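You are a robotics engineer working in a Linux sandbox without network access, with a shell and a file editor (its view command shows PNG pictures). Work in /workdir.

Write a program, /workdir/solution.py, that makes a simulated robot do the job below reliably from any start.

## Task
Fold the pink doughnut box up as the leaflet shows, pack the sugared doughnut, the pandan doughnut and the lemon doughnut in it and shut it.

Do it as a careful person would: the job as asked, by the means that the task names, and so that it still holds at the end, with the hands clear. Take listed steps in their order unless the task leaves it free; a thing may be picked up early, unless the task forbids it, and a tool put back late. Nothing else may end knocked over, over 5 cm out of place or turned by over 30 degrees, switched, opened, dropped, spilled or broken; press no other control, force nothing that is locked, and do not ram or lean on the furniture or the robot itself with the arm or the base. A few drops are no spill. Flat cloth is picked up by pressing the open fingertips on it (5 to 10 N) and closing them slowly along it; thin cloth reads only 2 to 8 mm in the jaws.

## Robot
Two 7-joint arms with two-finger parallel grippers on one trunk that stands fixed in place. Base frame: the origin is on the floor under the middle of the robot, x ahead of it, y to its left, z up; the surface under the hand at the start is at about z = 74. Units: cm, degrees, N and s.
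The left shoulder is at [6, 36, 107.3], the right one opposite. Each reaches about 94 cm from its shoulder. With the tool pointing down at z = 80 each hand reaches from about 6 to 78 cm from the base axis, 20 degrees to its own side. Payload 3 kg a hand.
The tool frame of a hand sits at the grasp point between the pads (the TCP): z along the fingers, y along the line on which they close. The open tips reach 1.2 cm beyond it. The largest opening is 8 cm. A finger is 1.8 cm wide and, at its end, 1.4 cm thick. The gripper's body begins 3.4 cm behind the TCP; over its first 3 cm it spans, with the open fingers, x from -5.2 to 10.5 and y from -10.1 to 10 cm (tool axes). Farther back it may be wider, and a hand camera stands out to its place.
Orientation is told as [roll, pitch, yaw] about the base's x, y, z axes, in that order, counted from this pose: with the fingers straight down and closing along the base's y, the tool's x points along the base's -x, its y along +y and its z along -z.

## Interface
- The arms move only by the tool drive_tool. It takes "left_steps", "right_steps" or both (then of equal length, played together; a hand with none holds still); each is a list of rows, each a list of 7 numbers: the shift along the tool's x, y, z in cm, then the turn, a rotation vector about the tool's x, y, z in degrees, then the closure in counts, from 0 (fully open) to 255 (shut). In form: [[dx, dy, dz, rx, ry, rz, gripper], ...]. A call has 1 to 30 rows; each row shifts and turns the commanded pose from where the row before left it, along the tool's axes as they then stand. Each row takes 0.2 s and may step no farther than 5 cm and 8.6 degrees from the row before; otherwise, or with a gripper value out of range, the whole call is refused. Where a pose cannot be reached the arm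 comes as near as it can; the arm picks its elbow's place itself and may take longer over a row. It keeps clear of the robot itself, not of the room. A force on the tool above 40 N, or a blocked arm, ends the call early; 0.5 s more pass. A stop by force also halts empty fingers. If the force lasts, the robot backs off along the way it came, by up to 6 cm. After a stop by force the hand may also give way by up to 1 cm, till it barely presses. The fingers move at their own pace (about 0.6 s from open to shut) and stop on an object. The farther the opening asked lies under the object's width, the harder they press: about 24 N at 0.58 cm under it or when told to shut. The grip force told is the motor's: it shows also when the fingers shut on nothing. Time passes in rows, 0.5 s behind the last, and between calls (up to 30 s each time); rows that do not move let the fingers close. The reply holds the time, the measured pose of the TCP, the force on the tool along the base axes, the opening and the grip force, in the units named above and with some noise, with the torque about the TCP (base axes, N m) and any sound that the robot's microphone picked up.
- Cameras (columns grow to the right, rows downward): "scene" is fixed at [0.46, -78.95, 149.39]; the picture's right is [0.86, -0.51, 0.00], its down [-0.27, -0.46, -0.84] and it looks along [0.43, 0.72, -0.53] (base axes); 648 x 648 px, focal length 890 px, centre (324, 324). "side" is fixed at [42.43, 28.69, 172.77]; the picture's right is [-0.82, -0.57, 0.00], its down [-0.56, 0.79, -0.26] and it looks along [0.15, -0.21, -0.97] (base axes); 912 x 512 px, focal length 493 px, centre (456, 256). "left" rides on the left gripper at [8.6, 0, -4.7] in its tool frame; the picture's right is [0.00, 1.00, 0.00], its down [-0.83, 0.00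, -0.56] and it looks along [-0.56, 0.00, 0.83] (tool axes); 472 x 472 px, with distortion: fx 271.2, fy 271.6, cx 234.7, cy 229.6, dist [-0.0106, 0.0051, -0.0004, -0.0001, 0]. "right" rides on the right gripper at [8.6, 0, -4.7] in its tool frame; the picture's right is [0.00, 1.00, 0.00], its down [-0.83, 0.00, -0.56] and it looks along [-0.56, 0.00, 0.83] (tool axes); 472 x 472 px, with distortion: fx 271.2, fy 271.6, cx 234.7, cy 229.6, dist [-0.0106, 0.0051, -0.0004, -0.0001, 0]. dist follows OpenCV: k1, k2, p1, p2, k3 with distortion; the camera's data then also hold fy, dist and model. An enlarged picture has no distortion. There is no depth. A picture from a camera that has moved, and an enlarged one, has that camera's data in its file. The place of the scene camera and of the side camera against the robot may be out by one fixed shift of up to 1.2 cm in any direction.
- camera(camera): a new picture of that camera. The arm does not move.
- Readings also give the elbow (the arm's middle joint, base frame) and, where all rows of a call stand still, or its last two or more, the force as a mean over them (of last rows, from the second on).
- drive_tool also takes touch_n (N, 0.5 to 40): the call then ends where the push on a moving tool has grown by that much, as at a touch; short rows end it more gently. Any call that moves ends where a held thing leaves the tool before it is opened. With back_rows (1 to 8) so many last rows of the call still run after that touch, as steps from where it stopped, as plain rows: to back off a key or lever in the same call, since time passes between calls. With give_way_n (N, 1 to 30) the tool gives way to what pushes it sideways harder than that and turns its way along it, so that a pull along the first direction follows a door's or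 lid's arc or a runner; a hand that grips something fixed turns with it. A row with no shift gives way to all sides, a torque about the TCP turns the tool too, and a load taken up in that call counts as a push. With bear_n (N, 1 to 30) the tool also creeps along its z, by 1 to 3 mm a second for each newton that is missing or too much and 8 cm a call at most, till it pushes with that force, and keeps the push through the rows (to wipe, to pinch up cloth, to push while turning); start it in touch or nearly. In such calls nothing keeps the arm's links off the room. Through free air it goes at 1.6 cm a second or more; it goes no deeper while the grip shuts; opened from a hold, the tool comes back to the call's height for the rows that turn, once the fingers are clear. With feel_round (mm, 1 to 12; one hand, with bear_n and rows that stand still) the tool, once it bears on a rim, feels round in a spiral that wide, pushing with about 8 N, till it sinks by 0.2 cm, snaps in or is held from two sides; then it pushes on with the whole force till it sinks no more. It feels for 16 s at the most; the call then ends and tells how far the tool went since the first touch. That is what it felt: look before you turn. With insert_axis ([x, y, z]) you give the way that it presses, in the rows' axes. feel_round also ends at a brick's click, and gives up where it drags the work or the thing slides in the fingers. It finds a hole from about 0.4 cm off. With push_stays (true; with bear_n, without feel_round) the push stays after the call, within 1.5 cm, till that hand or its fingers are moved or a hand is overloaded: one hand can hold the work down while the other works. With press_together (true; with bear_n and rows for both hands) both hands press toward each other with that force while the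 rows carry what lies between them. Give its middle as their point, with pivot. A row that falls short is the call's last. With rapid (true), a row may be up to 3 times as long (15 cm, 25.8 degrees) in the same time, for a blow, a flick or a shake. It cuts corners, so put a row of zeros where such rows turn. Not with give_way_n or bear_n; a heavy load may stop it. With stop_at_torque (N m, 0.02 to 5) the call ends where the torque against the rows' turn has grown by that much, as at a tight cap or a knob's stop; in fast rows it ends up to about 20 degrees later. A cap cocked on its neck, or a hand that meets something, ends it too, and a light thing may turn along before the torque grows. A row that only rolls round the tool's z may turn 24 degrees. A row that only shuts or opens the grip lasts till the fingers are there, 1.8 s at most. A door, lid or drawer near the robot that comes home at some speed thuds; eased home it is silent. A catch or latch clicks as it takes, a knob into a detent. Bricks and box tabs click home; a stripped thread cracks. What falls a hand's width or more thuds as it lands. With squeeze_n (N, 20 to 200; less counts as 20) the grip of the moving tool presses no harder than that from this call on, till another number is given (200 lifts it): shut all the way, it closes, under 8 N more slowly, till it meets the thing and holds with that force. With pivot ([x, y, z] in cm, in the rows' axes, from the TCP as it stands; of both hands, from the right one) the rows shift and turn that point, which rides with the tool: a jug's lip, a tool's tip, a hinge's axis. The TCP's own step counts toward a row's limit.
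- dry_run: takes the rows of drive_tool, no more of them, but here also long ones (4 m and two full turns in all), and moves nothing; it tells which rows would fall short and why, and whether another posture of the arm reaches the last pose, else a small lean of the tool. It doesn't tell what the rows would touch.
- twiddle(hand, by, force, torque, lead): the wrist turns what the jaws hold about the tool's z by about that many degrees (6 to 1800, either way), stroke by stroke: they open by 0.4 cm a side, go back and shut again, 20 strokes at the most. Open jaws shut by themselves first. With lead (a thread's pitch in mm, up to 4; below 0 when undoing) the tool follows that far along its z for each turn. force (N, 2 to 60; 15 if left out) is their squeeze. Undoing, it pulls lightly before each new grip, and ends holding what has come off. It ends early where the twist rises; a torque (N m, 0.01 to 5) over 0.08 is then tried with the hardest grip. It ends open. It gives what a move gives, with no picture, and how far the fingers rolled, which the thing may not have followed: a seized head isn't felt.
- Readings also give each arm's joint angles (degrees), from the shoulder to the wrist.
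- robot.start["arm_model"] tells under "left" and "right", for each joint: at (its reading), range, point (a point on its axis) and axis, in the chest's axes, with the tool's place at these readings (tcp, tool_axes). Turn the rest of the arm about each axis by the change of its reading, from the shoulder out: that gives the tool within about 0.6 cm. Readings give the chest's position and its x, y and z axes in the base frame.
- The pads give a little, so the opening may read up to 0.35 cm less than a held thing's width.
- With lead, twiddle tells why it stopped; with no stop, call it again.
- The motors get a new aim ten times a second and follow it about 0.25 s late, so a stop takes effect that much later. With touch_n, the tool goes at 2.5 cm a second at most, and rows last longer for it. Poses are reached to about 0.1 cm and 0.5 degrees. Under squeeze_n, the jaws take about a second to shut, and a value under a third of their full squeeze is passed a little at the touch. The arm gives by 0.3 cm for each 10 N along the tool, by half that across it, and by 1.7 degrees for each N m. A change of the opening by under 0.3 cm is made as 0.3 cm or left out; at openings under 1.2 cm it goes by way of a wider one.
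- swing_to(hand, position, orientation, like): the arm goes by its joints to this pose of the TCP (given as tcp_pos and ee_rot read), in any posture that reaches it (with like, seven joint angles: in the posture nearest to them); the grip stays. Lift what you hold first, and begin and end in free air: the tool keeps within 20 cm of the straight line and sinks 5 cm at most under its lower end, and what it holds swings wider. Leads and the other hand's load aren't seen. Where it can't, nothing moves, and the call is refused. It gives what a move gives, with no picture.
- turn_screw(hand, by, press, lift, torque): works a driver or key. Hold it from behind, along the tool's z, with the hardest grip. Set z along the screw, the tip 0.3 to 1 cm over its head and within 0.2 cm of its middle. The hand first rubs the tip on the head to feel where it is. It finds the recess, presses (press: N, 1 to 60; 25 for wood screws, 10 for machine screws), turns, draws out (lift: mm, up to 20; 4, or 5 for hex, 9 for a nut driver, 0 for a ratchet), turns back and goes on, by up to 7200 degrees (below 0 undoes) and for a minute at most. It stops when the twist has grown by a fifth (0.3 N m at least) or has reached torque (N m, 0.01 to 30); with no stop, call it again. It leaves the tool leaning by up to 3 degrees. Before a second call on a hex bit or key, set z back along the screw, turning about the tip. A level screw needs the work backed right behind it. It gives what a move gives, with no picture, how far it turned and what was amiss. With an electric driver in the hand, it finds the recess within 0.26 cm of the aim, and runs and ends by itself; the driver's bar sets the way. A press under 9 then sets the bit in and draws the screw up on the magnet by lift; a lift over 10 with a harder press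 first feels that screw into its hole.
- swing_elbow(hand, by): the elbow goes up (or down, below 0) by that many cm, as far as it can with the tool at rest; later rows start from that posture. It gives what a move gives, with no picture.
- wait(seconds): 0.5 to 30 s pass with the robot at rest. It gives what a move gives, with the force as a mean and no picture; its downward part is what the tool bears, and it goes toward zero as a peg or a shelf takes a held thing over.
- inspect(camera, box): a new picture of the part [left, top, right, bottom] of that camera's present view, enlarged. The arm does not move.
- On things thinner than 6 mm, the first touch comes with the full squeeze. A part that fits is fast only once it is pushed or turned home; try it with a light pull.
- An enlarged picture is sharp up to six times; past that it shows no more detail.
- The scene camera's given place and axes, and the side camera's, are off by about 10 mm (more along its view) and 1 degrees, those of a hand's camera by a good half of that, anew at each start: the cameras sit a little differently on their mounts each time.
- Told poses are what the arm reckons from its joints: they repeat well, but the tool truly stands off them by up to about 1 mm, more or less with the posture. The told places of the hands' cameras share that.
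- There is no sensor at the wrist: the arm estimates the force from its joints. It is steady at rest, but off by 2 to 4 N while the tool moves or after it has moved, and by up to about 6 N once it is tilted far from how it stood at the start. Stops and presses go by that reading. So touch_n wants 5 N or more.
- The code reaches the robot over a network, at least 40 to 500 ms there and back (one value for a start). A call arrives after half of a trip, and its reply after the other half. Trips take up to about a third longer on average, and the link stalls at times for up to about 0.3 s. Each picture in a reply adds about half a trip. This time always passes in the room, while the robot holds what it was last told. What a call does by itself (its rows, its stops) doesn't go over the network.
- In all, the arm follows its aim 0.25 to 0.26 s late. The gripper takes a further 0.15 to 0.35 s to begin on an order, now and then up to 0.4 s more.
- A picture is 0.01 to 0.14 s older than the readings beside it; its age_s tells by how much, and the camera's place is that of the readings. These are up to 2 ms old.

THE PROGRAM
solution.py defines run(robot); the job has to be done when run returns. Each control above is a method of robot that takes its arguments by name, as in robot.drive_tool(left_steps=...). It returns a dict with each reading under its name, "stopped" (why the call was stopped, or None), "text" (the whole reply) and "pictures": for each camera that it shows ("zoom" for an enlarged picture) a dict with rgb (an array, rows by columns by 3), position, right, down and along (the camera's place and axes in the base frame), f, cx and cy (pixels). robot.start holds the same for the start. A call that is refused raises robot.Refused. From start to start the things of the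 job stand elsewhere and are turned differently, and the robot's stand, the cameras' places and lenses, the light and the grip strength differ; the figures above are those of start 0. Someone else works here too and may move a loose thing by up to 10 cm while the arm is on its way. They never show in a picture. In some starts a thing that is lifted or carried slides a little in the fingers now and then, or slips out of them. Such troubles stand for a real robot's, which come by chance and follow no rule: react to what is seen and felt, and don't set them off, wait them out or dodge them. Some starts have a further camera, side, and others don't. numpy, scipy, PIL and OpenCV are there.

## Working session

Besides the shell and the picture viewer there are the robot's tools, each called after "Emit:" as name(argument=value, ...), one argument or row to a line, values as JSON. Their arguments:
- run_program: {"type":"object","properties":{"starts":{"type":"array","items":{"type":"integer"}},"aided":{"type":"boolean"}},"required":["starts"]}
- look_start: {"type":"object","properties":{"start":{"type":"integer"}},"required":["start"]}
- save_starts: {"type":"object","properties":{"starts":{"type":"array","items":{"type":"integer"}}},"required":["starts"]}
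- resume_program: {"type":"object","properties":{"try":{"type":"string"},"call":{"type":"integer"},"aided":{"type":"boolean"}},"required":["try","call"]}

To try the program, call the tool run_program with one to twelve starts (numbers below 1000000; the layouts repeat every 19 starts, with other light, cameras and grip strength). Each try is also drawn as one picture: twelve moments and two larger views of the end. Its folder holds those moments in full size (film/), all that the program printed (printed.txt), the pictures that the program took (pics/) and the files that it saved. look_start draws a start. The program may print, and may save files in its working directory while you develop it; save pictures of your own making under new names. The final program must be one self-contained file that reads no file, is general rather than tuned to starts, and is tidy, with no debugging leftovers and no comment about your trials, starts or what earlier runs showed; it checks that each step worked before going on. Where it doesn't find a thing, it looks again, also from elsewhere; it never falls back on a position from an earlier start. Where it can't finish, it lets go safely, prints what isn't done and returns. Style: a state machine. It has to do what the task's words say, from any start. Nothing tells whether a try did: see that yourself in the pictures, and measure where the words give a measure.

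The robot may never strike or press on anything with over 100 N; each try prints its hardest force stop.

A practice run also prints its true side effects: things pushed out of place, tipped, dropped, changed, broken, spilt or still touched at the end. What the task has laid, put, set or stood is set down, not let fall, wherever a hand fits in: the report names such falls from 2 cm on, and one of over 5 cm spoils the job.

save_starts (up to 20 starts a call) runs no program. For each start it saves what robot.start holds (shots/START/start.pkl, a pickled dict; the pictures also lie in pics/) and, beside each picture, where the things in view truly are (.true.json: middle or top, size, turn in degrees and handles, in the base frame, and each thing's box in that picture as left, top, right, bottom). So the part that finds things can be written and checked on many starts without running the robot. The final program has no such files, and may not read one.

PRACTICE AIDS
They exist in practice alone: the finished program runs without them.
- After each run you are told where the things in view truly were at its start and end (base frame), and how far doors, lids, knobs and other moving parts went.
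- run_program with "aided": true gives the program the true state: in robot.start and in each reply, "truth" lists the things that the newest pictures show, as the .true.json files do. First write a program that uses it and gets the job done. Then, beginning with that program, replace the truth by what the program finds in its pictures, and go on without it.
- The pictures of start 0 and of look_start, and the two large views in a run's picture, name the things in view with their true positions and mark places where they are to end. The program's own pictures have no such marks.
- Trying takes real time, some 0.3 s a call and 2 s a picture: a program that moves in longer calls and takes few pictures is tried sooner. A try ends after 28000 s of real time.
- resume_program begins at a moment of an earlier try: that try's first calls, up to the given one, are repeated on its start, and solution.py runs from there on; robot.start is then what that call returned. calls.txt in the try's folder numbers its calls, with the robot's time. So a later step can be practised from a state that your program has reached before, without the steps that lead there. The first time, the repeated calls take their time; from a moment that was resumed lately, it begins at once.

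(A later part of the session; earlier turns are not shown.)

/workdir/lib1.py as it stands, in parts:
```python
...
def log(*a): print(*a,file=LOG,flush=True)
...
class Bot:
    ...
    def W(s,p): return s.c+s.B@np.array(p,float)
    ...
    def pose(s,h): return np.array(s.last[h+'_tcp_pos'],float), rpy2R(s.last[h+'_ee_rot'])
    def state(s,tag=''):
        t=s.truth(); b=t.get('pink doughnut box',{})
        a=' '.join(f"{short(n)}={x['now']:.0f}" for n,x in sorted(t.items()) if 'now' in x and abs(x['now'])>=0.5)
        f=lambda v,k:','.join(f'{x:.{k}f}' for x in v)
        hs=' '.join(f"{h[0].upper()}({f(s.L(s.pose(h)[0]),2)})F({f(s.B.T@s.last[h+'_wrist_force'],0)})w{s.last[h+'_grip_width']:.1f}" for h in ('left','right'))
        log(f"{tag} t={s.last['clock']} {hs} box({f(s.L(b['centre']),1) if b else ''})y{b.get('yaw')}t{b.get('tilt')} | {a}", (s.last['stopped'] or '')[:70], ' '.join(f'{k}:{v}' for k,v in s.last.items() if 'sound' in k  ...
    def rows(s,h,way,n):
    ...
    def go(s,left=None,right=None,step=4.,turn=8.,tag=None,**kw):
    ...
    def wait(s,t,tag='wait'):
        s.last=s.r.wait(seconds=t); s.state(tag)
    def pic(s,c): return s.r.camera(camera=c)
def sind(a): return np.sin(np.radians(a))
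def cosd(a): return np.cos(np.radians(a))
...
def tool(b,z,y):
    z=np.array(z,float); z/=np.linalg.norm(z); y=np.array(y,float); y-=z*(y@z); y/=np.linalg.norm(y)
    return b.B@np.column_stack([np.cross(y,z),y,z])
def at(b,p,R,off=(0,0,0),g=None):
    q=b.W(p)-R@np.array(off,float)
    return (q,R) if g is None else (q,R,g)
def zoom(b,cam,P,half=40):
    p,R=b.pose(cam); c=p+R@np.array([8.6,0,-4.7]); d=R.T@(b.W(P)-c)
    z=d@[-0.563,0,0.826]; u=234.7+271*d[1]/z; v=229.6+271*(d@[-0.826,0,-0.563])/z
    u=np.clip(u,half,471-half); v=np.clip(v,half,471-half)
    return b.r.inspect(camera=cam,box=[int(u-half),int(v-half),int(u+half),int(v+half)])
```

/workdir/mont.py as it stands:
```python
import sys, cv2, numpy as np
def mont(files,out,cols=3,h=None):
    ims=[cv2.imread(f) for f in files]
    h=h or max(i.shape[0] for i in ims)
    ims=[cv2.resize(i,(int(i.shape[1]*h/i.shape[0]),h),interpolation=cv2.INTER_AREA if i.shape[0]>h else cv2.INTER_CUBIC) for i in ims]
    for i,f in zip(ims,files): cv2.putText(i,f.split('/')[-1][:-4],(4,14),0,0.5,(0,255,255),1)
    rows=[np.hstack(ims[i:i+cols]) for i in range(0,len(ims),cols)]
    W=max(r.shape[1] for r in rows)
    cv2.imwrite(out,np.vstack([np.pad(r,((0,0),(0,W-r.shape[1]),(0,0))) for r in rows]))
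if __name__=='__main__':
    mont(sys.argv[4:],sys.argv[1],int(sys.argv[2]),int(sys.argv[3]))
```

```bash
cd /workdir && D=$(ls -d runs/* | tail -1); cat $D/log.txt; python3 mont.py pics/m.png 6 300 $D/pics/*zoom.png
```

```text
press t=7.3 L(-4.92,-0.01,1.75)F(-3,-4,18)w8.0 R(5.04,-13.12,12.06)F(1,-2,2)w8.0 box(0.0,0.0,0.1)y-90.0t0 |   
pad t=10.8 L(-4.92,0.00,1.75)F(-2,-3,17)w8.0 R(5.04,-8.80,1.47)F(1,-2,0)w8.0 box(0.0,0.0,0.1)y-90.0t0 |   
pad t=13.1 L(-4.93,0.01,1.75)F(-2,-3,17)w8.0 R(5.03,-8.08,1.45)F(2,-3,1)w8.0 box(0.0,0.0,0.1)y-90.0t0 |   
 z0.12 t=14.8 L(-4.93,0.04,1.75)F(-3,-2,16)w8.0 R(5.05,-8.02,1.50)F(1,-4,-1)w8.0 box(0.0,0.1,0.1)y-90.0t0 |   
 z0.24 t=16.5 L(-4.95,0.03,1.77)F(-3,-2,17)w8.0 R(5.07,-8.00,1.58)F(2,-3,-2)w8.0 box(0.0,0.1,0.1)y-90.0t0 | front=1  
 z0.4 t=18.2 L(-4.95,0.04,1.77)F(-3,-1,16)w8.0 R(5.04,-7.99,1.70)F(3,-4,-3)w8.0 box(0.0,0.1,0.1)y-90.0t0 | front=2  
 z0.6 t=19.8 L(-4.96,0.06,1.77)F(-3,-1,16)w8.0 R(5.07,-7.92,1.91)F(1,-3,-3)w8.0 box(0.0,0.1,0.1)y-89.0t0 | front=4  
  released t=21.5 L(-4.96,0.06,1.77)F(-3,-1,17)w8.0 R(5.09,-10.09,4.45)F(1,2,0)w8.0 box(0.0,0.1,0.1)y-89.0t0 | front=1  
outer t=25.1 L(-4.96,0.05,1.77)F(-3,-1,16)w8.0 R(5.07,-13.92,1.30)F(0,-1,-1)w0.0 box(0.0,0.0,0.1)y-89.0t0 | front=1  
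outer t=27.4 L(-4.96,0.11,1.75)F(-3,-0,16)w8.0 R(5.06,-13.34,1.28)F(2,-8,1)w0.0 box(0.0,0.1,0.1)y-89.0t0 |   
 z0.12 t=29.2 L(-4.96,0.13,1.75)F(-3,0,16)w8.0 R(5.06,-13.31,1.30)F(3,-8,-0)w0.0 box(0.0,0.1,0.1)y-89.0t0 |   
 z0.24 t=30.9 L(-4.97,0.13,1.75)F(-3,1,16)w8.0 R(5.07,-13.30,1.41)F(3,-8,-1)w0.0 box(0.0,0.1,0.1)y-89.0t0 | front=1  
 z0.4 t=32.6 L(-4.97,0.14,1.75)F(-3,1,16)w8.0 R(5.06,-13.27,1.51)F(2,-8,-2)w0.0 box(0.0,0.1,0.1)y-89.0t0 | front=2  
 z0.6 t=34.2 L(-4.97,0.15,1.75)F(-3,1,16)w8.0 R(5.07,-13.27,1.71)F(2,-6,-2)w0.0 box(0.0,0.1,0.1)y-89.0t0 | front=4  
  released t=35.9 L(-4.97,0.15,1.75)F(-3,1,16)w8.0 R(5.09,-15.18,4.22)F(0,1,-0)w0.0 box(0.0,0.1,0.1)y-89.0t0 | front=1  
```

View /workdir/pics/m.png

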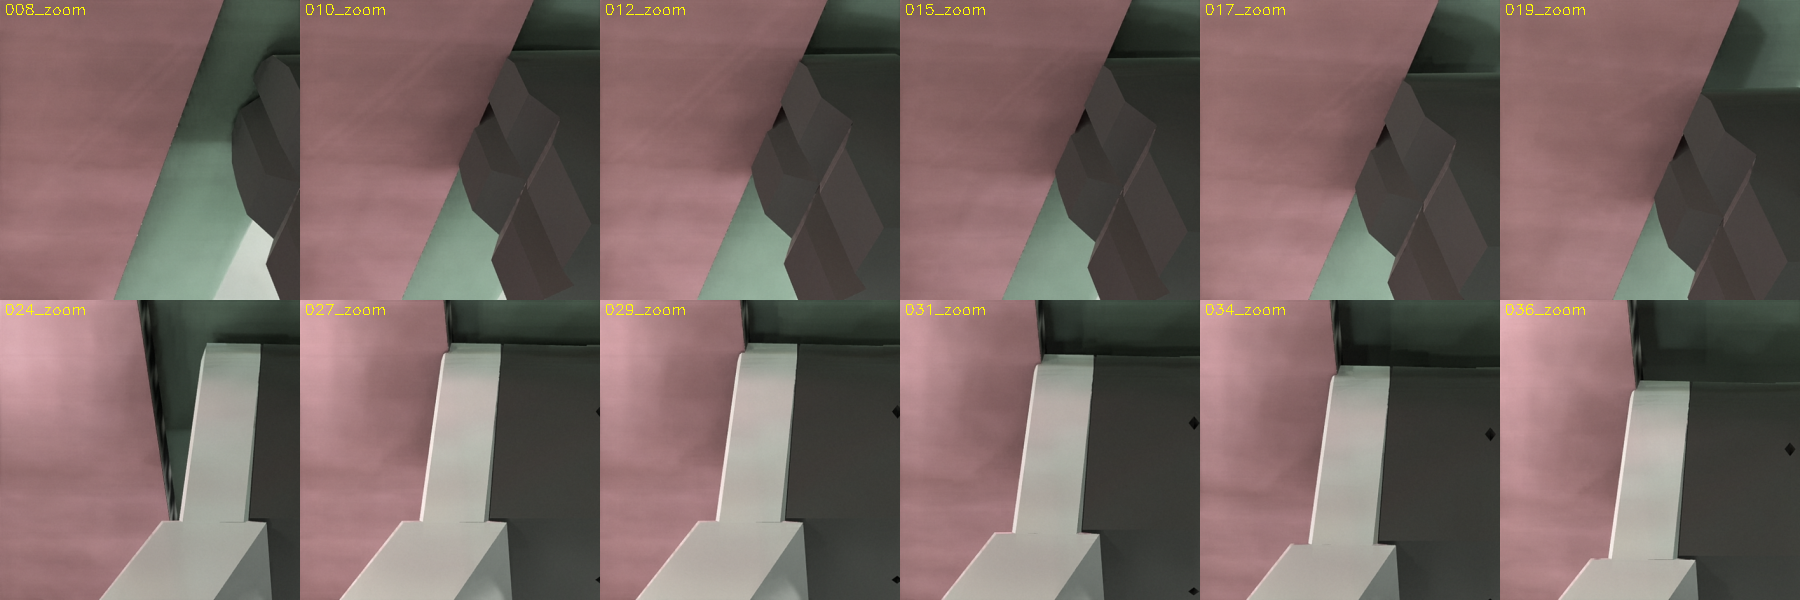

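```bash
cd /workdir && cat lib1.py > solution.py; cat >> solution.py <<'EOF'
def run(robot):
    b=Bot(robot); W=b.W
    RL=tool(b,[sind(25),0,-cosd(25)],[0,1,0])
    def RR(t): return tool(b,[0,sind(t),-cosd(t)],[0,-1,0])
    X=5
    b.go(left=[(W([-5,0,10]),RL,0)],right=[(W([X,-13,12]),RR(0),0)])
    b.go(left=[(W([-5,0,2.5]),RL)])
    b.go(left=[(W([-5,0,1.3]),RL)]*3,step=0.3,tag='press')
    off=(0,4,1.25); t=2.2; i0=0.5
    b.go(right=[at(b,[X,-13,4],RR(t),off,0),at(b,[X,-12.6,1],RR(t),off,0)])
    b.go(right=[at(b,[X,-12.6,0],RR(t),off)]*2+[at(b,[X,-12.15+i0,0],RR(t),off)]*2,step=0.3,tag='push')
    def arc(a,r,t=t): return at(b,[X,-5.65-r*cosd(a),r*sind(a)],RR(t),off)
    for a0 in (0,10,20,30,40):
        b.go(right=[arc(a,6.5-i0-a*0.012) for a in np.arange(a0+1.25,a0+10.1,1.25)],tag=f'arc {a0+10}')
    zoom(b,'right',[X,-10,4],80)
    def arc2(a,r,t=t): return at(b,[X,-5.65-r*cosd(a)-0.15*sind(a),0.13+r*sind(a)-0.15*cosd(a)],RR(t),off)
    cur=50
    for top in (60,90,110,130,150):
        b.go(right=[arc2(a,5.3) for a in np.arange(cur+5,top+1,5)],step=1,tag=f'to {top}')
        cur=max(25,top-65)
        b.go(right=[arc2(a,5.3) for a in np.arange(top-5,cur-1,-5)],step=1,tag=f'back {cur}')
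        b.wait(3)
    b.wait(20)
    b.pic('scene')
EOF
```

```text
(no output)
```

Emit:
run_program(
  starts=[5],
  aided=true,
)

```text
start 5: the program ran to its end; ended at 100 s after 28 calls; force stops 0; side effects: donut box is still touched; picture: runs/011_start5/film.png
truly, at the start (base frame, cm): pink doughnut box middle [43.1, 25.9, 74.1], turned -90.0 degrees; sugared doughnut middle [41.5, -21.7, 76.3], turned -46.0 degrees; pink doughnut box inside top [43.5, 25.9, 74.3], turned -90.0 degrees; pandan doughnut middle [47.8, -15.5, 76.3], turned -46.0 degrees; lemon doughnut middle [54.1, -9.4, 76.3], turned -46.0 degrees; pink doughnut box front wall middle [34.2, 25.8, 74.1], turned to 0.0 degrees (shut 90.0, open 0.0); pink doughnut box back wall middle [52.0, 25.9, 74.1], turned to -0.0 degrees (shut 90.0, open 0.0); pink doughnut box left outer wall middle [43.0, 40.0, 74.1], turned to -0.0 degrees (shut 90.0, open 0.0); serving board middle [47.8, -15.5, 74.6], turned -46.0 degrees; pink doughnut box left front ear middle [34.3, 38.8, 74.1], turned to -0.0 degrees (shut 90.0, open 0.0); pink doughnut box left back ear middle [51.8, 38.9, 74.1], turned to 0.0 degrees (shut 90.0, open 0.0); pink doughnut box left wall top middle [43.0, 43.5, 74.1], turned to 0.0 degrees (shut 90.0, open 0.0); pink doughnut box right outer wall middle [43.2, 11.8, 74.1], turned to -0.0 degrees (shut 90.0, open 0.0); pink doughnut box left inner wall middle [43.0, 47.1, 74.1], turned to 0.0 degrees (shut 90.0, open 0.0); pink doughnut box right front ear middle [34.4, 12.8, 74.1], turned to -0.0 degrees (shut 90.0, open 0.0); pink doughnut box lid middle [60.7, 25.9, 74.1], turned to -0.0 degrees (shut 90.0, open 0.0)
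truly, at the end (base frame, cm): pink doughnut box middle [43.3, 25.9, 74.1], turned -89.0 degrees; sugared doughnut middle [41.5, -21.7, 76.3], turned -46.0 degrees; pink doughnut box inside top [43.7, 25.9, 74.3], turned -89.0 degrees; pandan doughnut middle [47.8, -15.5, 76.3], turned -46.0 degrees; lemon doughnut middle [54.1, -9.4, 76.3], turned -46.0 degrees; pink doughnut box left outer wall middle [43.1, 40.0, 74.2], turned to 0.0 degrees (shut 90.0, open 0.0); pink doughnut box front wall middle [34.4, 25.7, 74.2], turned to 0.2 degrees (shut 90.0, open 0.0); pink doughnut box back wall middle [52.2, 26.0, 74.1], turned to 0.0 degrees (shut 90.0, open 0.0); pink doughnut box left front ear middle [34.3, 38.7, 74.2], turned to 0.0 degrees (shut 90.0, open 0.0); pink doughnut box left back ear middle [51.9, 39.0, 74.2], turned to 0.0 degrees (shut 90.0, open 0.0); pink doughnut box right front ear middle [34.7, 12.7, 74.2], turned to -0.0 degrees (shut 90.0, open 0.0); pink doughnut box left wall top middle [43.0, 43.6, 74.2], turned to -0.0 degrees (shut 90.0, open 0.0); pink doughnut box right outer wall middle [43.5, 11.8, 74.1], turned to 0.0 degrees (shut 90.0, open 0.0); pink doughnut box right wall top middle [43.6, 8.2, 74.2], turned to -0.0 degrees (shut 90.0, open 0.0); pink doughnut box left inner wall middle [43.0, 47.1, 74.2], turned to -0.0 degrees (shut 90.0, open 0.0); pink doughnut box right back ear middle [52.3, 13.0, 74.2], turned to -0.0 degrees (shut 90.0, open 0.0)
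truly, parts that move: pink doughnut box front wall turns from 90 (shut) to 0 (open) degrees: 0 at the start, 0 to 6.3 on the way, 0.2 at the end; pink doughnut box back wall turns from 90 (shut) to 0 (open) degrees: -0 at the start, -0 to -0 on the way, 0 at the end; pink doughnut box left outer wall turns from 90 (shut) to 0 (open) degrees: -0 at the start, -0 to -0 on the way, 0 at the end; pink doughnut box left front ear turns from 90 (shut) to 0 (open) degrees: -0 at the start, -0 to -0 on the way, 0 at the end; pink doughnut box left back ear turns from 90 (shut) to 0 (open) degrees: 0 at the start, 0 to 0 on the way, 0 at the end; pink doughnut box left wall top turns from 90 (shut) to 0 (open) degrees: 0 at the start, 0 to 0 on the way, -0 at the end; pink doughnut box right outer wall turns from 90 (shut) to 0 (open) degrees: -0 at the start, -0 to -0 on the way, 0 at the end; pink doughnut box left inner wall turns from 90 (shut) to 0 (open) degrees: 0 at the start, 0 to 0 on the way, -0 at the end
```

```bash
cd /workdir && D=$(ls -d runs/* | tail -1); cat $D/log.txt
```

```text
press t=7.3 L(-4.96,-0.04,1.75)F(-2,-3,17)w8.0 R(5.04,-13.13,12.06)F(0,-2,1)w8.0 box(0.0,0.0,0.1)y-90.0t0 |   
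push t=11.7 L(-4.97,0.03,1.74)F(-3,-2,17)w8.0 R(5.02,-7.99,1.48)F(-0,-6,-0)w8.0 box(0.0,0.1,0.1)y-89.0t0 |   
arc 10 t=14.2 L(-4.99,0.07,1.77)F(-3,0,16)w8.0 R(5.10,-7.78,2.21)F(0,-6,-2)w8.0 box(0.0,0.2,0.1)y-89.0t0 | front=6  
arc 20 t=16.7 L(-4.99,0.08,1.77)F(-3,0,16)w8.0 R(4.98,-7.21,3.38)F(-0,-1,-2)w8.0 box(0.0,0.2,0.1)y-89.0t0 |   
arc 30 t=19.2 L(-4.99,0.08,1.77)F(-3,0,16)w8.0 R(4.98,-6.66,4.20)F(1,-0,-2)w8.0 box(0.0,0.2,0.1)y-89.0t0 |   
arc 40 t=21.7 L(-4.99,0.08,1.77)F(-3,0,16)w8.0 R(4.99,-6.07,4.97)F(-1,-0,-1)w8.0 box(0.0,0.2,0.1)y-89.0t0 |   
arc 50 t=24.2 L(-4.99,0.08,1.77)F(-3,0,16)w8.0 R(5.05,-5.22,5.52)F(-1,1,-1)w8.0 box(0.0,0.2,0.1)y-89.0t0 |   
to 60 t=26.1 L(-4.99,0.08,1.77)F(-3,0,16)w8.0 R(4.98,-4.60,6.07)F(0,2,-1)w8.0 box(0.0,0.2,0.1)y-89.0t0 |   
back 25 t=28.4 L(-4.99,0.08,1.77)F(-3,0,16)w8.0 R(4.96,-6.69,3.69)F(0,-0,-0)w8.0 box(0.0,0.2,0.1)y-89.0t0 |   
wait t=32.3 L(-4.99,0.08,1.77)F(-3,0,16)w8.0 R(4.97,-6.66,3.70)F(-0,-0,-0)w8.0 box(0.0,0.2,0.1)y-89.0t0 |   
to 90 t=35.8 L(-4.99,0.08,1.77)F(-3,-0,16)w8.0 R(5.01,-1.96,6.79)F(-0,-1,-1)w8.0 box(0.0,0.2,0.1)y-89.0t0 |   
back 25 t=39.4 L(-4.99,0.08,1.77)F(-3,0,16)w8.0 R(5.04,-6.70,3.65)F(1,-3,-2)w8.0 box(0.0,0.2,0.1)y-89.0t0 |   
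wait t=43.2 L(-4.99,0.08,1.77)F(-3,0,16)w8.0 R(5.05,-6.67,3.67)F(0,-2,-2)w8.0 box(0.0,0.2,0.1)y-89.0t0 |   
to 110 t=47.5 L(-4.99,0.08,1.77)F(-3,-0,16)w8.0 R(5.02,-0.07,6.61)F(-1,-1,-1)w8.0 box(0.0,0.2,0.1)y-89.0t0 |   
back 45 t=51.0 L(-4.99,0.08,1.77)F(-3,1,16)w8.0 R(5.01,-5.63,5.21)F(2,-1,1)w8.0 box(0.0,0.2,0.1)y-89.0t0 |   
wait t=55.0 L(-4.99,0.08,1.77)F(-3,0,16)w8.0 R(5.01,-5.63,5.23)F(2,-1,1)w8.0 box(0.0,0.2,0.1)y-89.0t0 |   
to 130 t=60.0 L(-4.99,0.08,1.77)F(-3,-0,17)w8.0 R(4.96,1.51,5.75)F(-0,-2,1)w8.0 box(0.0,0.2,0.1)y-89.0t0 |   
back 65 t=63.5 L(-4.99,0.08,1.77)F(-3,0,16)w8.0 R(4.99,-4.21,6.29)F(0,1,0)w8.0 box(0.0,0.2,0.1)y-89.0t0 |   
wait t=67.4 L(-4.99,0.08,1.77)F(-3,0,16)w8.0 R(5.01,-4.20,6.27)F(0,1,0)w8.0 box(0.0,0.2,0.1)y-89.0t0 |   
to 150 t=71.1 L(-4.99,0.08,1.77)F(-3,0,16)w8.0 R(4.99,1.52,5.68)F(1,-1,-0)w8.0 box(0.0,0.2,0.1)y-89.0t0 |   
back 85 t=74.6 L(-4.99,0.08,1.77)F(-3,0,16)w8.0 R(5.03,-3.62,8.22)F(0,-1,1)w8.0 box(0.0,0.2,0.1)y-89.0t0 |   
wait t=78.5 L(-4.99,0.08,1.77)F(-4,0,16)w8.0 R(5.03,-3.61,8.22)F(0,-1,1)w8.0 box(0.0,0.2,0.1)y-89.0t0 |   
wait t=99.4 L(-4.99,0.08,1.77)F(-3,-0,16)w8.0 R(5.03,-3.61,8.22)F(0,-1,1)w8.0 box(0.0,0.2,0.1)y-89.0t0 |   
```

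```bash
cd /workdir && python3 - <<'EOF'
s=open('lib1.py').read()
s=s.replace("(s.last['stopped'] or '')[:70]","(s.last['stopped'] or '')[:110], ' '.join(l for l in s.last['text'].split('\\n') if ':' not in l[:48] and not l.startswith('stopped'))[:200]")
s=s.replace("""F({f(s.B.T@s.last[h+'_wrist_force'],0)})w{s.last[h+'_grip_width']:.1f}\"""","""e({f(s.B.T@(s.pose(h)[0]-s.cmd[h][0]),2)})F({f(s.B.T@s.last[h+'_wrist_force'],0)})\"""")
open('lib1.py','w').write(s)
EOF
cat lib1.py > solution.py; cat >> solution.py <<'EOF'
def run(robot):
    b=Bot(robot); W=b.W
    RL=tool(b,[sind(30),0,-cosd(30)],[0,1,0])
    def RR(t): return tool(b,[0,sind(t),-cosd(t)],[0,-1,0])
    X=3
    b.go(left=[(W([-6,0,10]),RL,0)],right=[(W([X,-13,12]),RR(0),0)])
    b.go(left=[(W([-6,0,2.5]),RL)])
    b.go(left=[(W([-6,0,1.0]),RL)]*3,step=0.3,tag='press')
    off=(0,4,1.25); t=2.2; i0=0.8
    b.go(right=[at(b,[X,-13,4],RR(t),off,0),at(b,[X,-12.6,1],RR(t),off,0)])
    b.go(right=[at(b,[X,-12.6,0],RR(t),off)]*2+[at(b,[X,-12.15+i0,0],RR(t),off)]*2,step=0.3,tag='push')
    def arc(a,r,t=t): return at(b,[X,-5.65-r*cosd(a),r*sind(a)],RR(t),off)
    for a0 in range(0,45,3):
        b.go(right=[arc(a,6.5-i0-a*0.01) for a in (a0+1.5,a0+3)],tag=f'arc {a0+3}')
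    zoom(b,'right',[X,-10,4],80)
EOF
```

```text
(no output)
```

Emit:
run_program(
  starts=[5],
  aided=true,
)

```text
start 5: the program ran to its end; ended at 33 s after 21 calls; force stops 1, the hardest at 40 N; side effects: donut box is still touched; picture: runs/012_start5/film.png
truly, at the start (base frame, cm): pink doughnut box middle [43.1, 25.9, 74.1], turned -90.0 degrees; sugared doughnut middle [41.5, -21.7, 76.3], turned -46.0 degrees; pink doughnut box inside top [43.5, 25.9, 74.3], turned -90.0 degrees; pandan doughnut middle [47.8, -15.5, 76.3], turned -46.0 degrees; lemon doughnut middle [54.1, -9.4, 76.3], turned -46.0 degrees; pink doughnut box front wall middle [34.2, 25.8, 74.1], turned to 0.0 degrees (shut 90.0, open 0.0); pink doughnut box back wall middle [52.0, 25.9, 74.1], turned to -0.0 degrees (shut 90.0, open 0.0); pink doughnut box left outer wall middle [43.0, 40.0, 74.1], turned to -0.0 degrees (shut 90.0, open 0.0); serving board middle [47.8, -15.5, 74.6], turned -46.0 degrees; pink doughnut box left front ear middle [34.3, 38.8, 74.1], turned to -0.0 degrees (shut 90.0, open 0.0); pink doughnut box left back ear middle [51.8, 38.9, 74.1], turned to 0.0 degrees (shut 90.0, open 0.0); pink doughnut box left wall top middle [43.0, 43.5, 74.1], turned to 0.0 degrees (shut 90.0, open 0.0); pink doughnut box right outer wall middle [43.2, 11.8, 74.1], turned to -0.0 degrees (shut 90.0, open 0.0); pink doughnut box left inner wall middle [43.0, 47.1, 74.1], turned to 0.0 degrees (shut 90.0, open 0.0); pink doughnut box right front ear middle [34.4, 12.8, 74.1], turned to -0.0 degrees (shut 90.0, open 0.0); pink doughnut box lid middle [60.7, 25.9, 74.1], turned to -0.0 degrees (shut 90.0, open 0.0)
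truly, at the end (base frame, cm): pink doughnut box middle [43.5, 26.0, 74.1], turned -88.0 degrees; sugared doughnut middle [41.5, -21.7, 76.3], turned -46.0 degrees; pink doughnut box inside top [43.9, 26.0, 74.3], turned -88.0 degrees; pandan doughnut middle [47.8, -15.5, 76.3], turned -46.0 degrees; lemon doughnut middle [54.1, -9.4, 76.3], turned -46.0 degrees; pink doughnut box front wall middle [34.6, 25.7, 74.2], turned to 0.0 degrees (shut 90.0, open 0.0); pink doughnut box left outer wall middle [43.1, 40.1, 74.2], turned to 0.5 degrees (shut 90.0, open 0.0); pink doughnut box back wall middle [52.4, 26.2, 74.2], turned to 0.0 degrees (shut 90.0, open 0.0); pink doughnut box left back ear middle [51.9, 39.2, 74.2], turned to 0.0 degrees (shut 90.0, open 0.0); pink doughnut box left front ear middle [34.3, 38.7, 74.2], turned to 0.0 degrees (shut 90.0, open 0.0); pink doughnut box right front ear middle [35.1, 12.7, 74.2], turned to 0.0 degrees (shut 90.0, open 0.0); pink doughnut box left wall top middle [43.0, 43.6, 74.2], turned to -0.0 degrees (shut 90.0, open 0.0); pink doughnut box right outer wall middle [43.9, 11.9, 74.2], turned to 0.0 degrees (shut 90.0, open 0.0); pink doughnut box left inner wall middle [42.9, 47.2, 74.2], turned to -0.0 degrees (shut 90.0, open 0.0); pink doughnut box right wall top middle [44.0, 8.3, 74.2], turned to -0.0 degrees (shut 90.0, open 0.0); pink doughnut box right back ear middle [52.6, 13.2, 74.2], turned to 0.0 degrees (shut 90.0, open 0.0)
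truly, parts that move: pink doughnut box front wall turns from 90 (shut) to 0 (open) degrees: 0 at the start, 0 to 14.4 on the way, 0 at the end; pink doughnut box back wall turns from 90 (shut) to 0 (open) degrees: -0 at the start, -0 to -0 on the way, 0 at the end; pink doughnut box left outer wall turns from 90 (shut) to 0 (open) degrees: -0 at the start, -0 to 0.5 on the way, 0.5 at the end; pink doughnut box left front ear turns from 90 (shut) to 0 (open) degrees: -0 at the start, -0 to -0 on the way, 0 at the end; pink doughnut box left back ear turns from 90 (shut) to 0 (open) degrees: 0 at the start, 0 to 0 on the way, 0 at the end; pink doughnut box left wall top turns from 90 (shut) to 0 (open) degrees: 0 at the start, 0 to 0 on the way, -0 at the end; pink doughnut box right outer wall turns from 90 (shut) to 0 (open) degrees: -0 at the start, -0 to -0 on the way, 0 at the end; pink doughnut box left inner wall turns from 90 (shut) to 0 (open) degrees: 0 at the start, 0 to 0 on the way, -0 at the end
```

```bash
cd /workdir && D=$(ls -d runs/* | tail -1); cat $D/log.txt
```

```text
press t=7.5 L(-5.96,-0.01,1.75)e(0.04,-0.01,0.75)F(-0,-4,24) R(3.07,-13.08,12.05)e(0.07,-0.08,0.05)F(1,-2,0) box(0.0,0.0,0.1)y-90.0t0 |    
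push t=12.2 L(-6.00,0.09,1.74)e(0.00,0.09,0.74)F(-2,-0,26) R(2.99,-7.94,1.47)e(-0.01,-0.54,0.07)F(2,-9,1) box(0.0,0.1,0.1)y-89.0t0 |    
arc 3 t=13.5 L(-6.00,0.09,1.74)e(0.00,0.09,0.74)F(-2,-0,26) R(3.02,-7.93,1.56)e(0.02,-0.57,-0.14)F(2,-8,-1) box(0.0,0.1,0.1)y-89.0t0 | front=1   
arc 6 t=14.8 L(-6.00,0.12,1.74)e(0.00,0.12,0.74)F(-2,0,26) R(3.05,-7.85,1.90)e(0.05,-0.54,-0.09)F(2,-8,-2) box(0.0,0.2,0.1)y-89.0t0 | front=4   
arc 9 t=16.1 L(-6.00,0.13,1.74)e(0.00,0.13,0.74)F(-2,1,26) R(3.05,-7.80,2.15)e(0.05,-0.56,-0.13)F(1,-8,-3) box(0.0,0.2,0.1)y-89.0t0 | front=6   
arc 12 t=17.4 L(-6.00,0.15,1.77)e(0.00,0.15,0.77)F(-2,2,26) R(3.06,-7.72,2.44)e(0.06,-0.56,-0.12)F(1,-9,-3) box(0.0,0.3,0.1)y-89.0t0 | front=9   
arc 15 t=18.7 L(-6.00,0.16,1.77)e(0.00,0.16,0.77)F(-2,2,26) R(3.06,-7.66,2.67)e(0.06,-0.60,-0.17)F(3,-10,-3) box(0.0,0.3,0.1)y-89.0t0 | front=11   
arc 18 t=20.0 L(-6.01,0.18,1.77)e(-0.01,0.18,0.77)F(-3,3,25) R(3.09,-7.54,2.91)e(0.09,-0.59,-0.20)F(2,-10,-2) box(0.0,0.3,0.1)y-89.0t0 | front=13   
arc 21 t=21.3 L(-6.01,0.20,1.77)e(-0.01,0.20,0.77)F(-2,3,25) R(3.07,-7.47,3.08)e(0.07,-0.64,-0.29)F(2,-10,-3) box(0.0,0.3,0.1)y-89.0t0 | front=14   
arc 24 t=22.8 L(-6.12,0.23,1.80)e(0.00,0.00,0.00)F(-2,0,-0) R(3.09,-7.26,3.29)e(0.00,0.00,0.00)F(0,-0,-0) box(-0.1,0.4,0.1)y-88.0t0 | Louter=0 stopped in row 2 (left hand): the force on the tool passed its limit at 40 N (the readings are from after the   
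arc 27 t=24.1 L(-6.12,0.23,1.80)e(0.00,0.00,0.00)F(-3,-0,0) R(2.96,-6.64,3.97)e(-0.04,-0.10,0.10)F(1,-0,-1) box(-0.1,0.4,0.1)y-88.0t0 | Louter=0   
arc 30 t=25.4 L(-6.12,0.23,1.80)e(0.00,0.00,0.00)F(-3,-0,0) R(2.96,-6.41,4.15)e(-0.04,-0.03,0.05)F(1,0,-2) box(-0.1,0.4,0.1)y-88.0t0 | Louter=0   
arc 33 t=26.7 L(-6.12,0.23,1.80)e(0.00,0.00,0.00)F(-3,-1,1) R(2.99,-6.29,4.37)e(-0.01,-0.09,0.04)F(1,-0,-0) box(-0.1,0.4,0.1)y-88.0t0 | Louter=0   
arc 36 t=28.0 L(-6.12,0.23,1.80)e(0.00,0.00,0.00)F(-3,-0,0) R(3.03,-6.15,4.58)e(0.03,-0.13,0.04)F(1,-1,0) box(-0.1,0.4,0.1)y-88.0t0 | Louter=0   
arc 39 t=29.3 L(-6.12,0.23,1.80)e(0.00,0.00,0.00)F(-3,-0,0) R(3.00,-5.89,4.78)e(-0.00,-0.06,0.04)F(1,-1,0) box(-0.1,0.4,0.1)y-88.0t0 | Louter=0   
arc 42 t=30.6 L(-6.12,0.23,1.80)e(0.00,0.00,0.00)F(-3,-0,0) R(2.99,-5.69,4.97)e(-0.01,-0.07,0.03)F(1,-1,0) box(-0.1,0.4,0.1)y-88.0t0 | Louter=0   
arc 45 t=31.9 L(-6.12,0.23,1.80)e(0.00,0.00,0.00)F(-3,-0,0) R(3.07,-5.52,5.11)e(0.07,-0.11,-0.00)F(1,-1,0) box(-0.1,0.4,0.1)y-88.0t0 | Louter=0   
```

```bash
cd /workdir && python3 - <<'EOF'
s=open('lib1.py').read()
s=s.replace("""def state(s,tag=''):""","""def state(s,tag='',hands=None):
        hands=hands or getattr(s,'show',('left','right'))""")
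s=s.replace("""for h in ('left','right'))
        log(""","""for h in hands)
        log(""")
open('lib1.py','w').write(s)
EOF
cat lib1.py > solution.py; cat >> solution.py <<'EOF'
def run(robot):
    b=Bot(robot); W=b.W
    RL=tool(b,[sind(30),0,-cosd(30)],[0,1,0])
    RR=tool(b,[0,0,-1],[-1,0,0])
    Y=-8.6
    b.go(left=[(W([-7,-4,10]),RL,0)],right=[(W([18,Y,12]),RR,255)])
    b.go(left=[(W([-7,-4,2.5]),RL)])
    b.go(left=[(W([-7,-4,1.1]),RL)]*3,step=0.3,tag='press')
    b.show=('right',)
    off=(0,1.38,1.25); i0=0.55
    b.go(right=[at(b,[16.3,Y,1],RR,off)])
    b.go(right=[at(b,[16.3,Y,0],RR,off)]*2+[at(b,[15.75-i0,Y,0],RR,off)]*2,step=0.3,tag='push')
    def arc(a,r): return at(b,[10.5+r*cosd(a),Y,r*sind(a)],RR,off)
    for a0 in range(0,60,6):
        b.go(right=[arc(a,5.25-i0-a*0.003) for a in a0+np.arange(1,5)*1.5],tag=f'arc {a0+6}')
    for a0 in range(60,10,-10):
        b.go(right=[arc(a,5.25-i0-a*0.003) for a in a0-np.arange(1,5)*2.5],tag=f'arc {a0-10}')
    b.go(right=[at(b,[17.5,Y,1],RR,off)],tag='rel')
    b.wait(10)
    b.go(right=[at(b,[17.5,Y,0.3],RR,off)]+[at(b,[15,Y,0.8],RR,off)],tag='in')
    cur=20
    for top in (70,90,110,130,150):
        b.go(right=[arc(a,3.8) for a in np.arange(cur+5,top+1,5)],step=1,tag=f'to {top}')
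        cur=max(20,top-80)
        b.go(right=[arc(a,3.8) for a in np.arange(top-5,cur-1,-5)],step=1,tag=f'back {cur}')
        b.wait(3)
    b.wait(20)
    b.pic('scene')
EOF
```

```text
(no output)
```

Emit:
run_program(
  starts=[5],
  aided=true,
)

```text
start 5: the program ran to its end; ended at 131 s after 40 calls; force stops 0; side effects: donut box is still touched; donut box front is still touched; picture: runs/013_start5/film.png
truly, at the start (base frame, cm): pink doughnut box middle [43.1, 25.9, 74.1], turned -90.0 degrees; sugared doughnut middle [41.5, -21.7, 76.3], turned -46.0 degrees; pink doughnut box inside top [43.5, 25.9, 74.3], turned -90.0 degrees; pandan doughnut middle [47.8, -15.5, 76.3], turned -46.0 degrees; lemon doughnut middle [54.1, -9.4, 76.3], turned -46.0 degrees; pink doughnut box front wall middle [34.2, 25.8, 74.1], turned to 0.0 degrees (shut 90.0, open 0.0); pink doughnut box back wall middle [52.0, 25.9, 74.1], turned to -0.0 degrees (shut 90.0, open 0.0); pink doughnut box left outer wall middle [43.0, 40.0, 74.1], turned to -0.0 degrees (shut 90.0, open 0.0); serving board middle [47.8, -15.5, 74.6], turned -46.0 degrees; pink doughnut box left front ear middle [34.3, 38.8, 74.1], turned to -0.0 degrees (shut 90.0, open 0.0); pink doughnut box left back ear middle [51.8, 38.9, 74.1], turned to 0.0 degrees (shut 90.0, open 0.0); pink doughnut box left wall top middle [43.0, 43.5, 74.1], turned to 0.0 degrees (shut 90.0, open 0.0); pink doughnut box right outer wall middle [43.2, 11.8, 74.1], turned to -0.0 degrees (shut 90.0, open 0.0); pink doughnut box left inner wall middle [43.0, 47.1, 74.1], turned to 0.0 degrees (shut 90.0, open 0.0); pink doughnut box right front ear middle [34.4, 12.8, 74.1], turned to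 -0.0 degrees (shut 90.0, open 0.0); pink doughnut box lid middle [60.7, 25.9, 74.1], turned to -0.0 degrees (shut 90.0, open 0.0)
truly, at the end (base frame, cm): pink doughnut box middle [43.2, 26.1, 74.1], turned -90.0 degrees; sugared doughnut middle [41.5, -21.7, 76.3], turned -46.0 degrees; pink doughnut box inside top [43.6, 26.1, 74.3], turned -90.0 degrees; pandan doughnut middle [47.8, -15.5, 76.3], turned -46.0 degrees; lemon doughnut middle [54.1, -9.4, 76.3], turned -46.0 degrees; pink doughnut box right front ear middle [34.4, 15.1, 76.6], turned to 78.6 degrees (shut 90.0, open 0.0); pink doughnut box left front ear middle [34.4, 39.1, 74.2], turned to 0.0 degrees (shut 90.0, open 0.0); pink doughnut box left outer wall middle [43.2, 40.2, 74.2], turned to 0.0 degrees (shut 90.0, open 0.0); pink doughnut box front wall middle [34.3, 26.1, 74.1], turned to 0.0 degrees (shut 90.0, open 0.0); pink doughnut box right outer wall middle [43.2, 12.0, 74.2], turned to 0.0 degrees (shut 90.0, open 0.0); pink doughnut box right wall top middle [43.2, 8.4, 74.2], turned to -0.0 degrees (shut 90.0, open 0.0); pink doughnut box left wall top middle [43.1, 43.8, 74.2], turned to -0.0 degrees (shut 90.0, open 0.0); pink doughnut box right inner wall middle [43.2, 4.9, 74.2], turned to -0.0 degrees (shut 90.0, open 0.0); pink doughnut box left back ear middle [51.9, 39.1, 74.2], turned to 0.0 degrees (shut 90.0, open 0.0); pink doughnut box back wall middle [52.1, 26.1, 74.2], turned to 0.0 degrees (shut 90.0, open 0.0); pink doughnut box left inner wall middle [43.1, 47.3, 74.2], turned to -0.0 degrees (shut 90.0, open 0.0)
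truly, parts that move: pink doughnut box front wall turns from 90 (shut) to 0 (open) degrees: 0 at the start, 0 to 0 on the way, 0 at the end; pink doughnut box back wall turns from 90 (shut) to 0 (open) degrees: -0 at the start, -0 to -0 on the way, 0 at the end; pink doughnut box left outer wall turns from 90 (shut) to 0 (open) degrees: -0 at the start, -0 to -0 on the way, 0 at the end; pink doughnut box left front ear turns from 90 (shut) to 0 (open) degrees: -0 at the start, -0 to -0 on the way, 0 at the end; pink doughnut box left back ear turns from 90 (shut) to 0 (open) degrees: 0 at the start, 0 to 0 on the way, 0 at the end; pink doughnut box left wall top turns from 90 (shut) to 0 (open) degrees: 0 at the start, 0 to 0 on the way, -0 at the end; pink doughnut box right outer wall turns from 90 (shut) to 0 (open) degrees: -0 at the start, -0 to -0 on the way, 0 at the end; pink doughnut box left inner wall turns from 90 (shut) to 0 (open) degrees: 0 at the start, 0 to 0 on the way, -0 at the end
```

```bash
cd /workdir && D=$(ls -d runs/* | tail -1); cat $D/log.txt
```

```text
press t=7.0 L(-6.94,-4.02,1.73)e(0.06,-0.02,0.63)F(1,-4,22) R(18.01,-8.68,12.00)e(0.01,-0.08,0.00)F(0,1,1) box(0.0,0.0,0.1)y-90.0t0 |    
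push t=11.4 R(16.91,-8.66,1.29)e(0.33,-0.06,0.04)F(10,-1,3) box(-0.1,0.0,0.1)y-90.0t0 |    
arc 6 t=13.1 R(16.91,-8.69,1.62)e(0.37,-0.09,-0.12)F(10,-1,0) box(-0.1,0.0,0.1)y-90.0t0 | RfrontE=4   
arc 12 t=14.8 R(16.81,-8.69,2.11)e(0.37,-0.09,-0.11)F(9,-0,0) box(-0.1,0.0,0.1)y-90.0t0 | RfrontE=9   
arc 18 t=16.5 R(16.66,-8.70,2.51)e(0.36,-0.10,-0.18)F(12,-2,0) box(-0.1,0.0,0.1)y-90.0t0 | RfrontE=14   
arc 24 t=18.2 R(16.53,-8.68,3.00)e(0.42,-0.08,-0.13)F(11,-2,2) box(-0.1,0.0,0.1)y-90.0t0 | RfrontE=19   
arc 30 t=19.9 R(16.31,-8.68,3.53)e(0.44,-0.08,-0.03)F(14,-1,3) box(-0.1,0.0,0.1)y-90.0t0 | RfrontE=26   
arc 36 t=21.6 R(16.02,-8.68,4.02)e(0.42,-0.08,0.07)F(14,-2,5) box(-0.2,0.0,0.1)y-90.0t0 | RfrontE=32   
arc 42 t=23.2 R(15.72,-8.68,4.45)e(0.44,-0.08,0.14)F(15,-2,7) box(-0.2,0.0,0.1)y-90.0t0 | RfrontE=38   
arc 48 t=25.0 R(15.34,-8.68,4.89)e(0.41,-0.08,0.25)F(15,-4,9) box(-0.2,0.0,0.1)y-90.0t0 | RfrontE=44   
arc 54 t=26.7 R(14.86,-8.66,5.34)e(0.31,-0.06,0.42)F(15,-4,14) box(-0.2,0.0,0.1)y-90.0t0 | RfrontE=51   
arc 60 t=28.4 R(14.23,-8.66,5.18)e(0.09,-0.06,0.02)F(4,-0,3) box(-0.2,0.0,0.1)y-90.0t0 | RfrontE=61   
arc 50 t=30.1 R(14.83,-8.74,4.71)e(0.03,-0.14,-0.03)F(2,-2,1) box(-0.2,0.0,0.1)y-90.0t0 | RfrontE=54   
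arc 40 t=31.8 R(15.41,-8.68,4.19)e(0.02,-0.08,-0.00)F(3,1,2) box(-0.2,0.0,0.1)y-90.0t0 | RfrontE=45   
arc 30 t=33.5 R(15.91,-8.66,3.55)e(0.04,-0.06,-0.01)F(2,-0,1) box(-0.2,0.0,0.1)y-90.0t0 | RfrontE=36   
arc 20 t=35.1 R(16.29,-8.67,2.86)e(0.05,-0.07,0.02)F(2,-1,2) box(-0.2,0.0,0.1)y-90.0t0 | RfrontE=28   
arc 10 t=36.8 R(16.57,-8.69,2.08)e(0.09,-0.09,0.02)F(6,1,3) box(-0.2,0.0,0.1)y-90.0t0 | RfrontE=18   
rel t=37.9 R(18.84,-8.72,2.27)e(-0.04,-0.12,0.02)F(-1,-2,-2) box(-0.2,0.0,0.1)y-90.0t0 | RfrontE=22   
wait t=48.8 R(18.85,-8.70,2.26)e(-0.03,-0.10,0.01)F(-1,-2,-1) box(-0.2,0.0,0.1)y-90.0t0 | RfrontE=22   
in t=50.1 R(16.48,-8.71,2.02)e(0.10,-0.11,-0.03)F(4,-1,-0) box(-0.2,0.0,0.1)y-90.0t0 | RfrontE=22   
to 70 t=53.2 R(13.19,-8.66,4.76)e(0.01,-0.06,-0.06)F(2,1,0) box(-0.2,0.1,0.1)y-90.0t0 | RfrontE=74   
back 20 t=56.1 R(15.85,-8.66,2.85)e(0.40,-0.06,0.30)F(12,-3,11) box(-0.2,0.1,0.1)y-90.0t0 | RfrontE=39   
wait t=60.0 R(15.85,-8.65,2.83)e(0.40,-0.05,0.28)F(12,-3,11) box(-0.2,0.1,0.1)y-90.0t0 | RfrontE=38   
to 90 t=63.7 R(11.90,-8.68,5.02)e(0.02,-0.08,-0.03)F(1,0,-0) box(-0.2,0.1,0.1)y-90.0t0 | RfrontE=88   
back 20 t=67.5 R(15.81,-8.67,2.86)e(0.36,-0.07,0.31)F(14,-3,13) box(-0.2,0.1,0.1)y-90.0t0 | RfrontE=39   
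wait t=71.3 R(15.81,-8.66,2.85)e(0.36,-0.06,0.30)F(14,-3,12) box(-0.2,0.1,0.1)y-90.0t0 | RfrontE=38   
to 110 t=75.8 R(10.60,-8.69,4.84)e(0.02,-0.09,0.02)F(-0,1,2) box(-0.2,0.1,0.1)y-90.0t0 | RfrontE=108   
back 30 t=79.9 R(15.37,-8.70,3.34)e(0.20,-0.10,0.19)F(6,-3,9) box(-0.2,0.1,0.1)y-90.0t0 | RfrontE=46   
wait t=83.8 R(15.37,-8.69,3.34)e(0.20,-0.09,0.19)F(6,-2,9) box(-0.2,0.1,0.1)y-90.0t0 | RfrontE=46   
to 130 t=88.8 R(9.48,-8.68,4.13)e(0.04,-0.08,-0.03)F(1,0,1) box(-0.2,0.1,0.1)y-90.0t0 | RfrontE=130   
back 50 t=92.9 R(14.34,-8.70,4.14)e(0.02,-0.10,-0.02)F(-0,-2,0) box(-0.2,0.1,0.1)y-90.0t0 | RfrontE=67   
wait t=96.8 R(14.34,-8.72,4.13)e(0.02,-0.12,-0.03)F(-0,-2,0) box(-0.2,0.1,0.1)y-90.0t0 | RfrontE=67   
to 150 t=101.7 R(8.62,-8.69,3.18)e(0.03,-0.09,0.03)F(1,-2,-1) box(-0.2,0.1,0.1)y-90.0t0 | RfrontE=152   
back 70 t=105.8 R(13.19,-8.67,4.82)e(0.01,-0.07,-0.00)F(-0,-1,-1) box(-0.2,0.1,0.1)y-90.0t0 | RfrontE=79   
wait t=109.7 R(13.19,-8.69,4.80)e(0.01,-0.09,-0.02)F(-0,-1,-1) box(-0.2,0.1,0.1)y-90.0t0 | RfrontE=79   
wait t=130.5 R(13.19,-8.69,4.80)e(0.01,-0.09,-0.02)F(-0,-1,-1) box(-0.2,0.1,0.1)y-90.0t0 | RfrontE=79   
```

```bash
cd /workdir && cat lib1.py > solution.py; cat >> solution.py <<'EOF'
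def run(robot):
    b=Bot(robot); W=b.W
    RL=tool(b,[sind(30),0,-cosd(30)],[0,1,0])
    RR=tool(b,[0,0,-1],[0,-1,0])
    X=3
    b.go(left=[(W([-7,10,10]),RL,0)],right=[(W([X,-14,12]),RR,255)])
    b.go(left=[(W([-7,10,2.5]),RL)])
    b.go(left=[(W([-7,10,1.1]),RL)]*3,step=0.3,tag='press')
    b.show=('right',)
    off=(0,-1.38,1.25); i0=0.8
    b.go(right=[at(b,[X,-12.7,1],RR,off)])
    b.go(right=[at(b,[X,-12.7,-0.05],RR,off)]*2+[at(b,[X,-12.15+i0,-0.05],RR,off)]*2,step=0.3,tag='push')
    def arc(a,r): return at(b,[X,-5.65-r*cosd(a),r*sind(a)],RR,off)
    for a0 in range(0,64,8):
        b.go(right=[arc(a,6.5-i0-a*0.003) for a in a0+np.arange(1,5)*2],tag=f'arc {a0+8}')
    cur=64
    for top in (90,110,130,150,160,165,170):
        b.go(right=[arc(a,5.2) for a in np.arange(cur+5,top+1,5)],step=1,tag=f'to {top}')
        cur=max(30,top-95)
        b.go(right=[arc(a,5.2 if a>70 else 5.2+(70-a)*0.04) for a in np.arange(top-5,cur-1,-5)],step=1,tag=f'back {cur}')
    b.wait(20)
    b.pic('scene')
EOF
```

```text
(no output)
```

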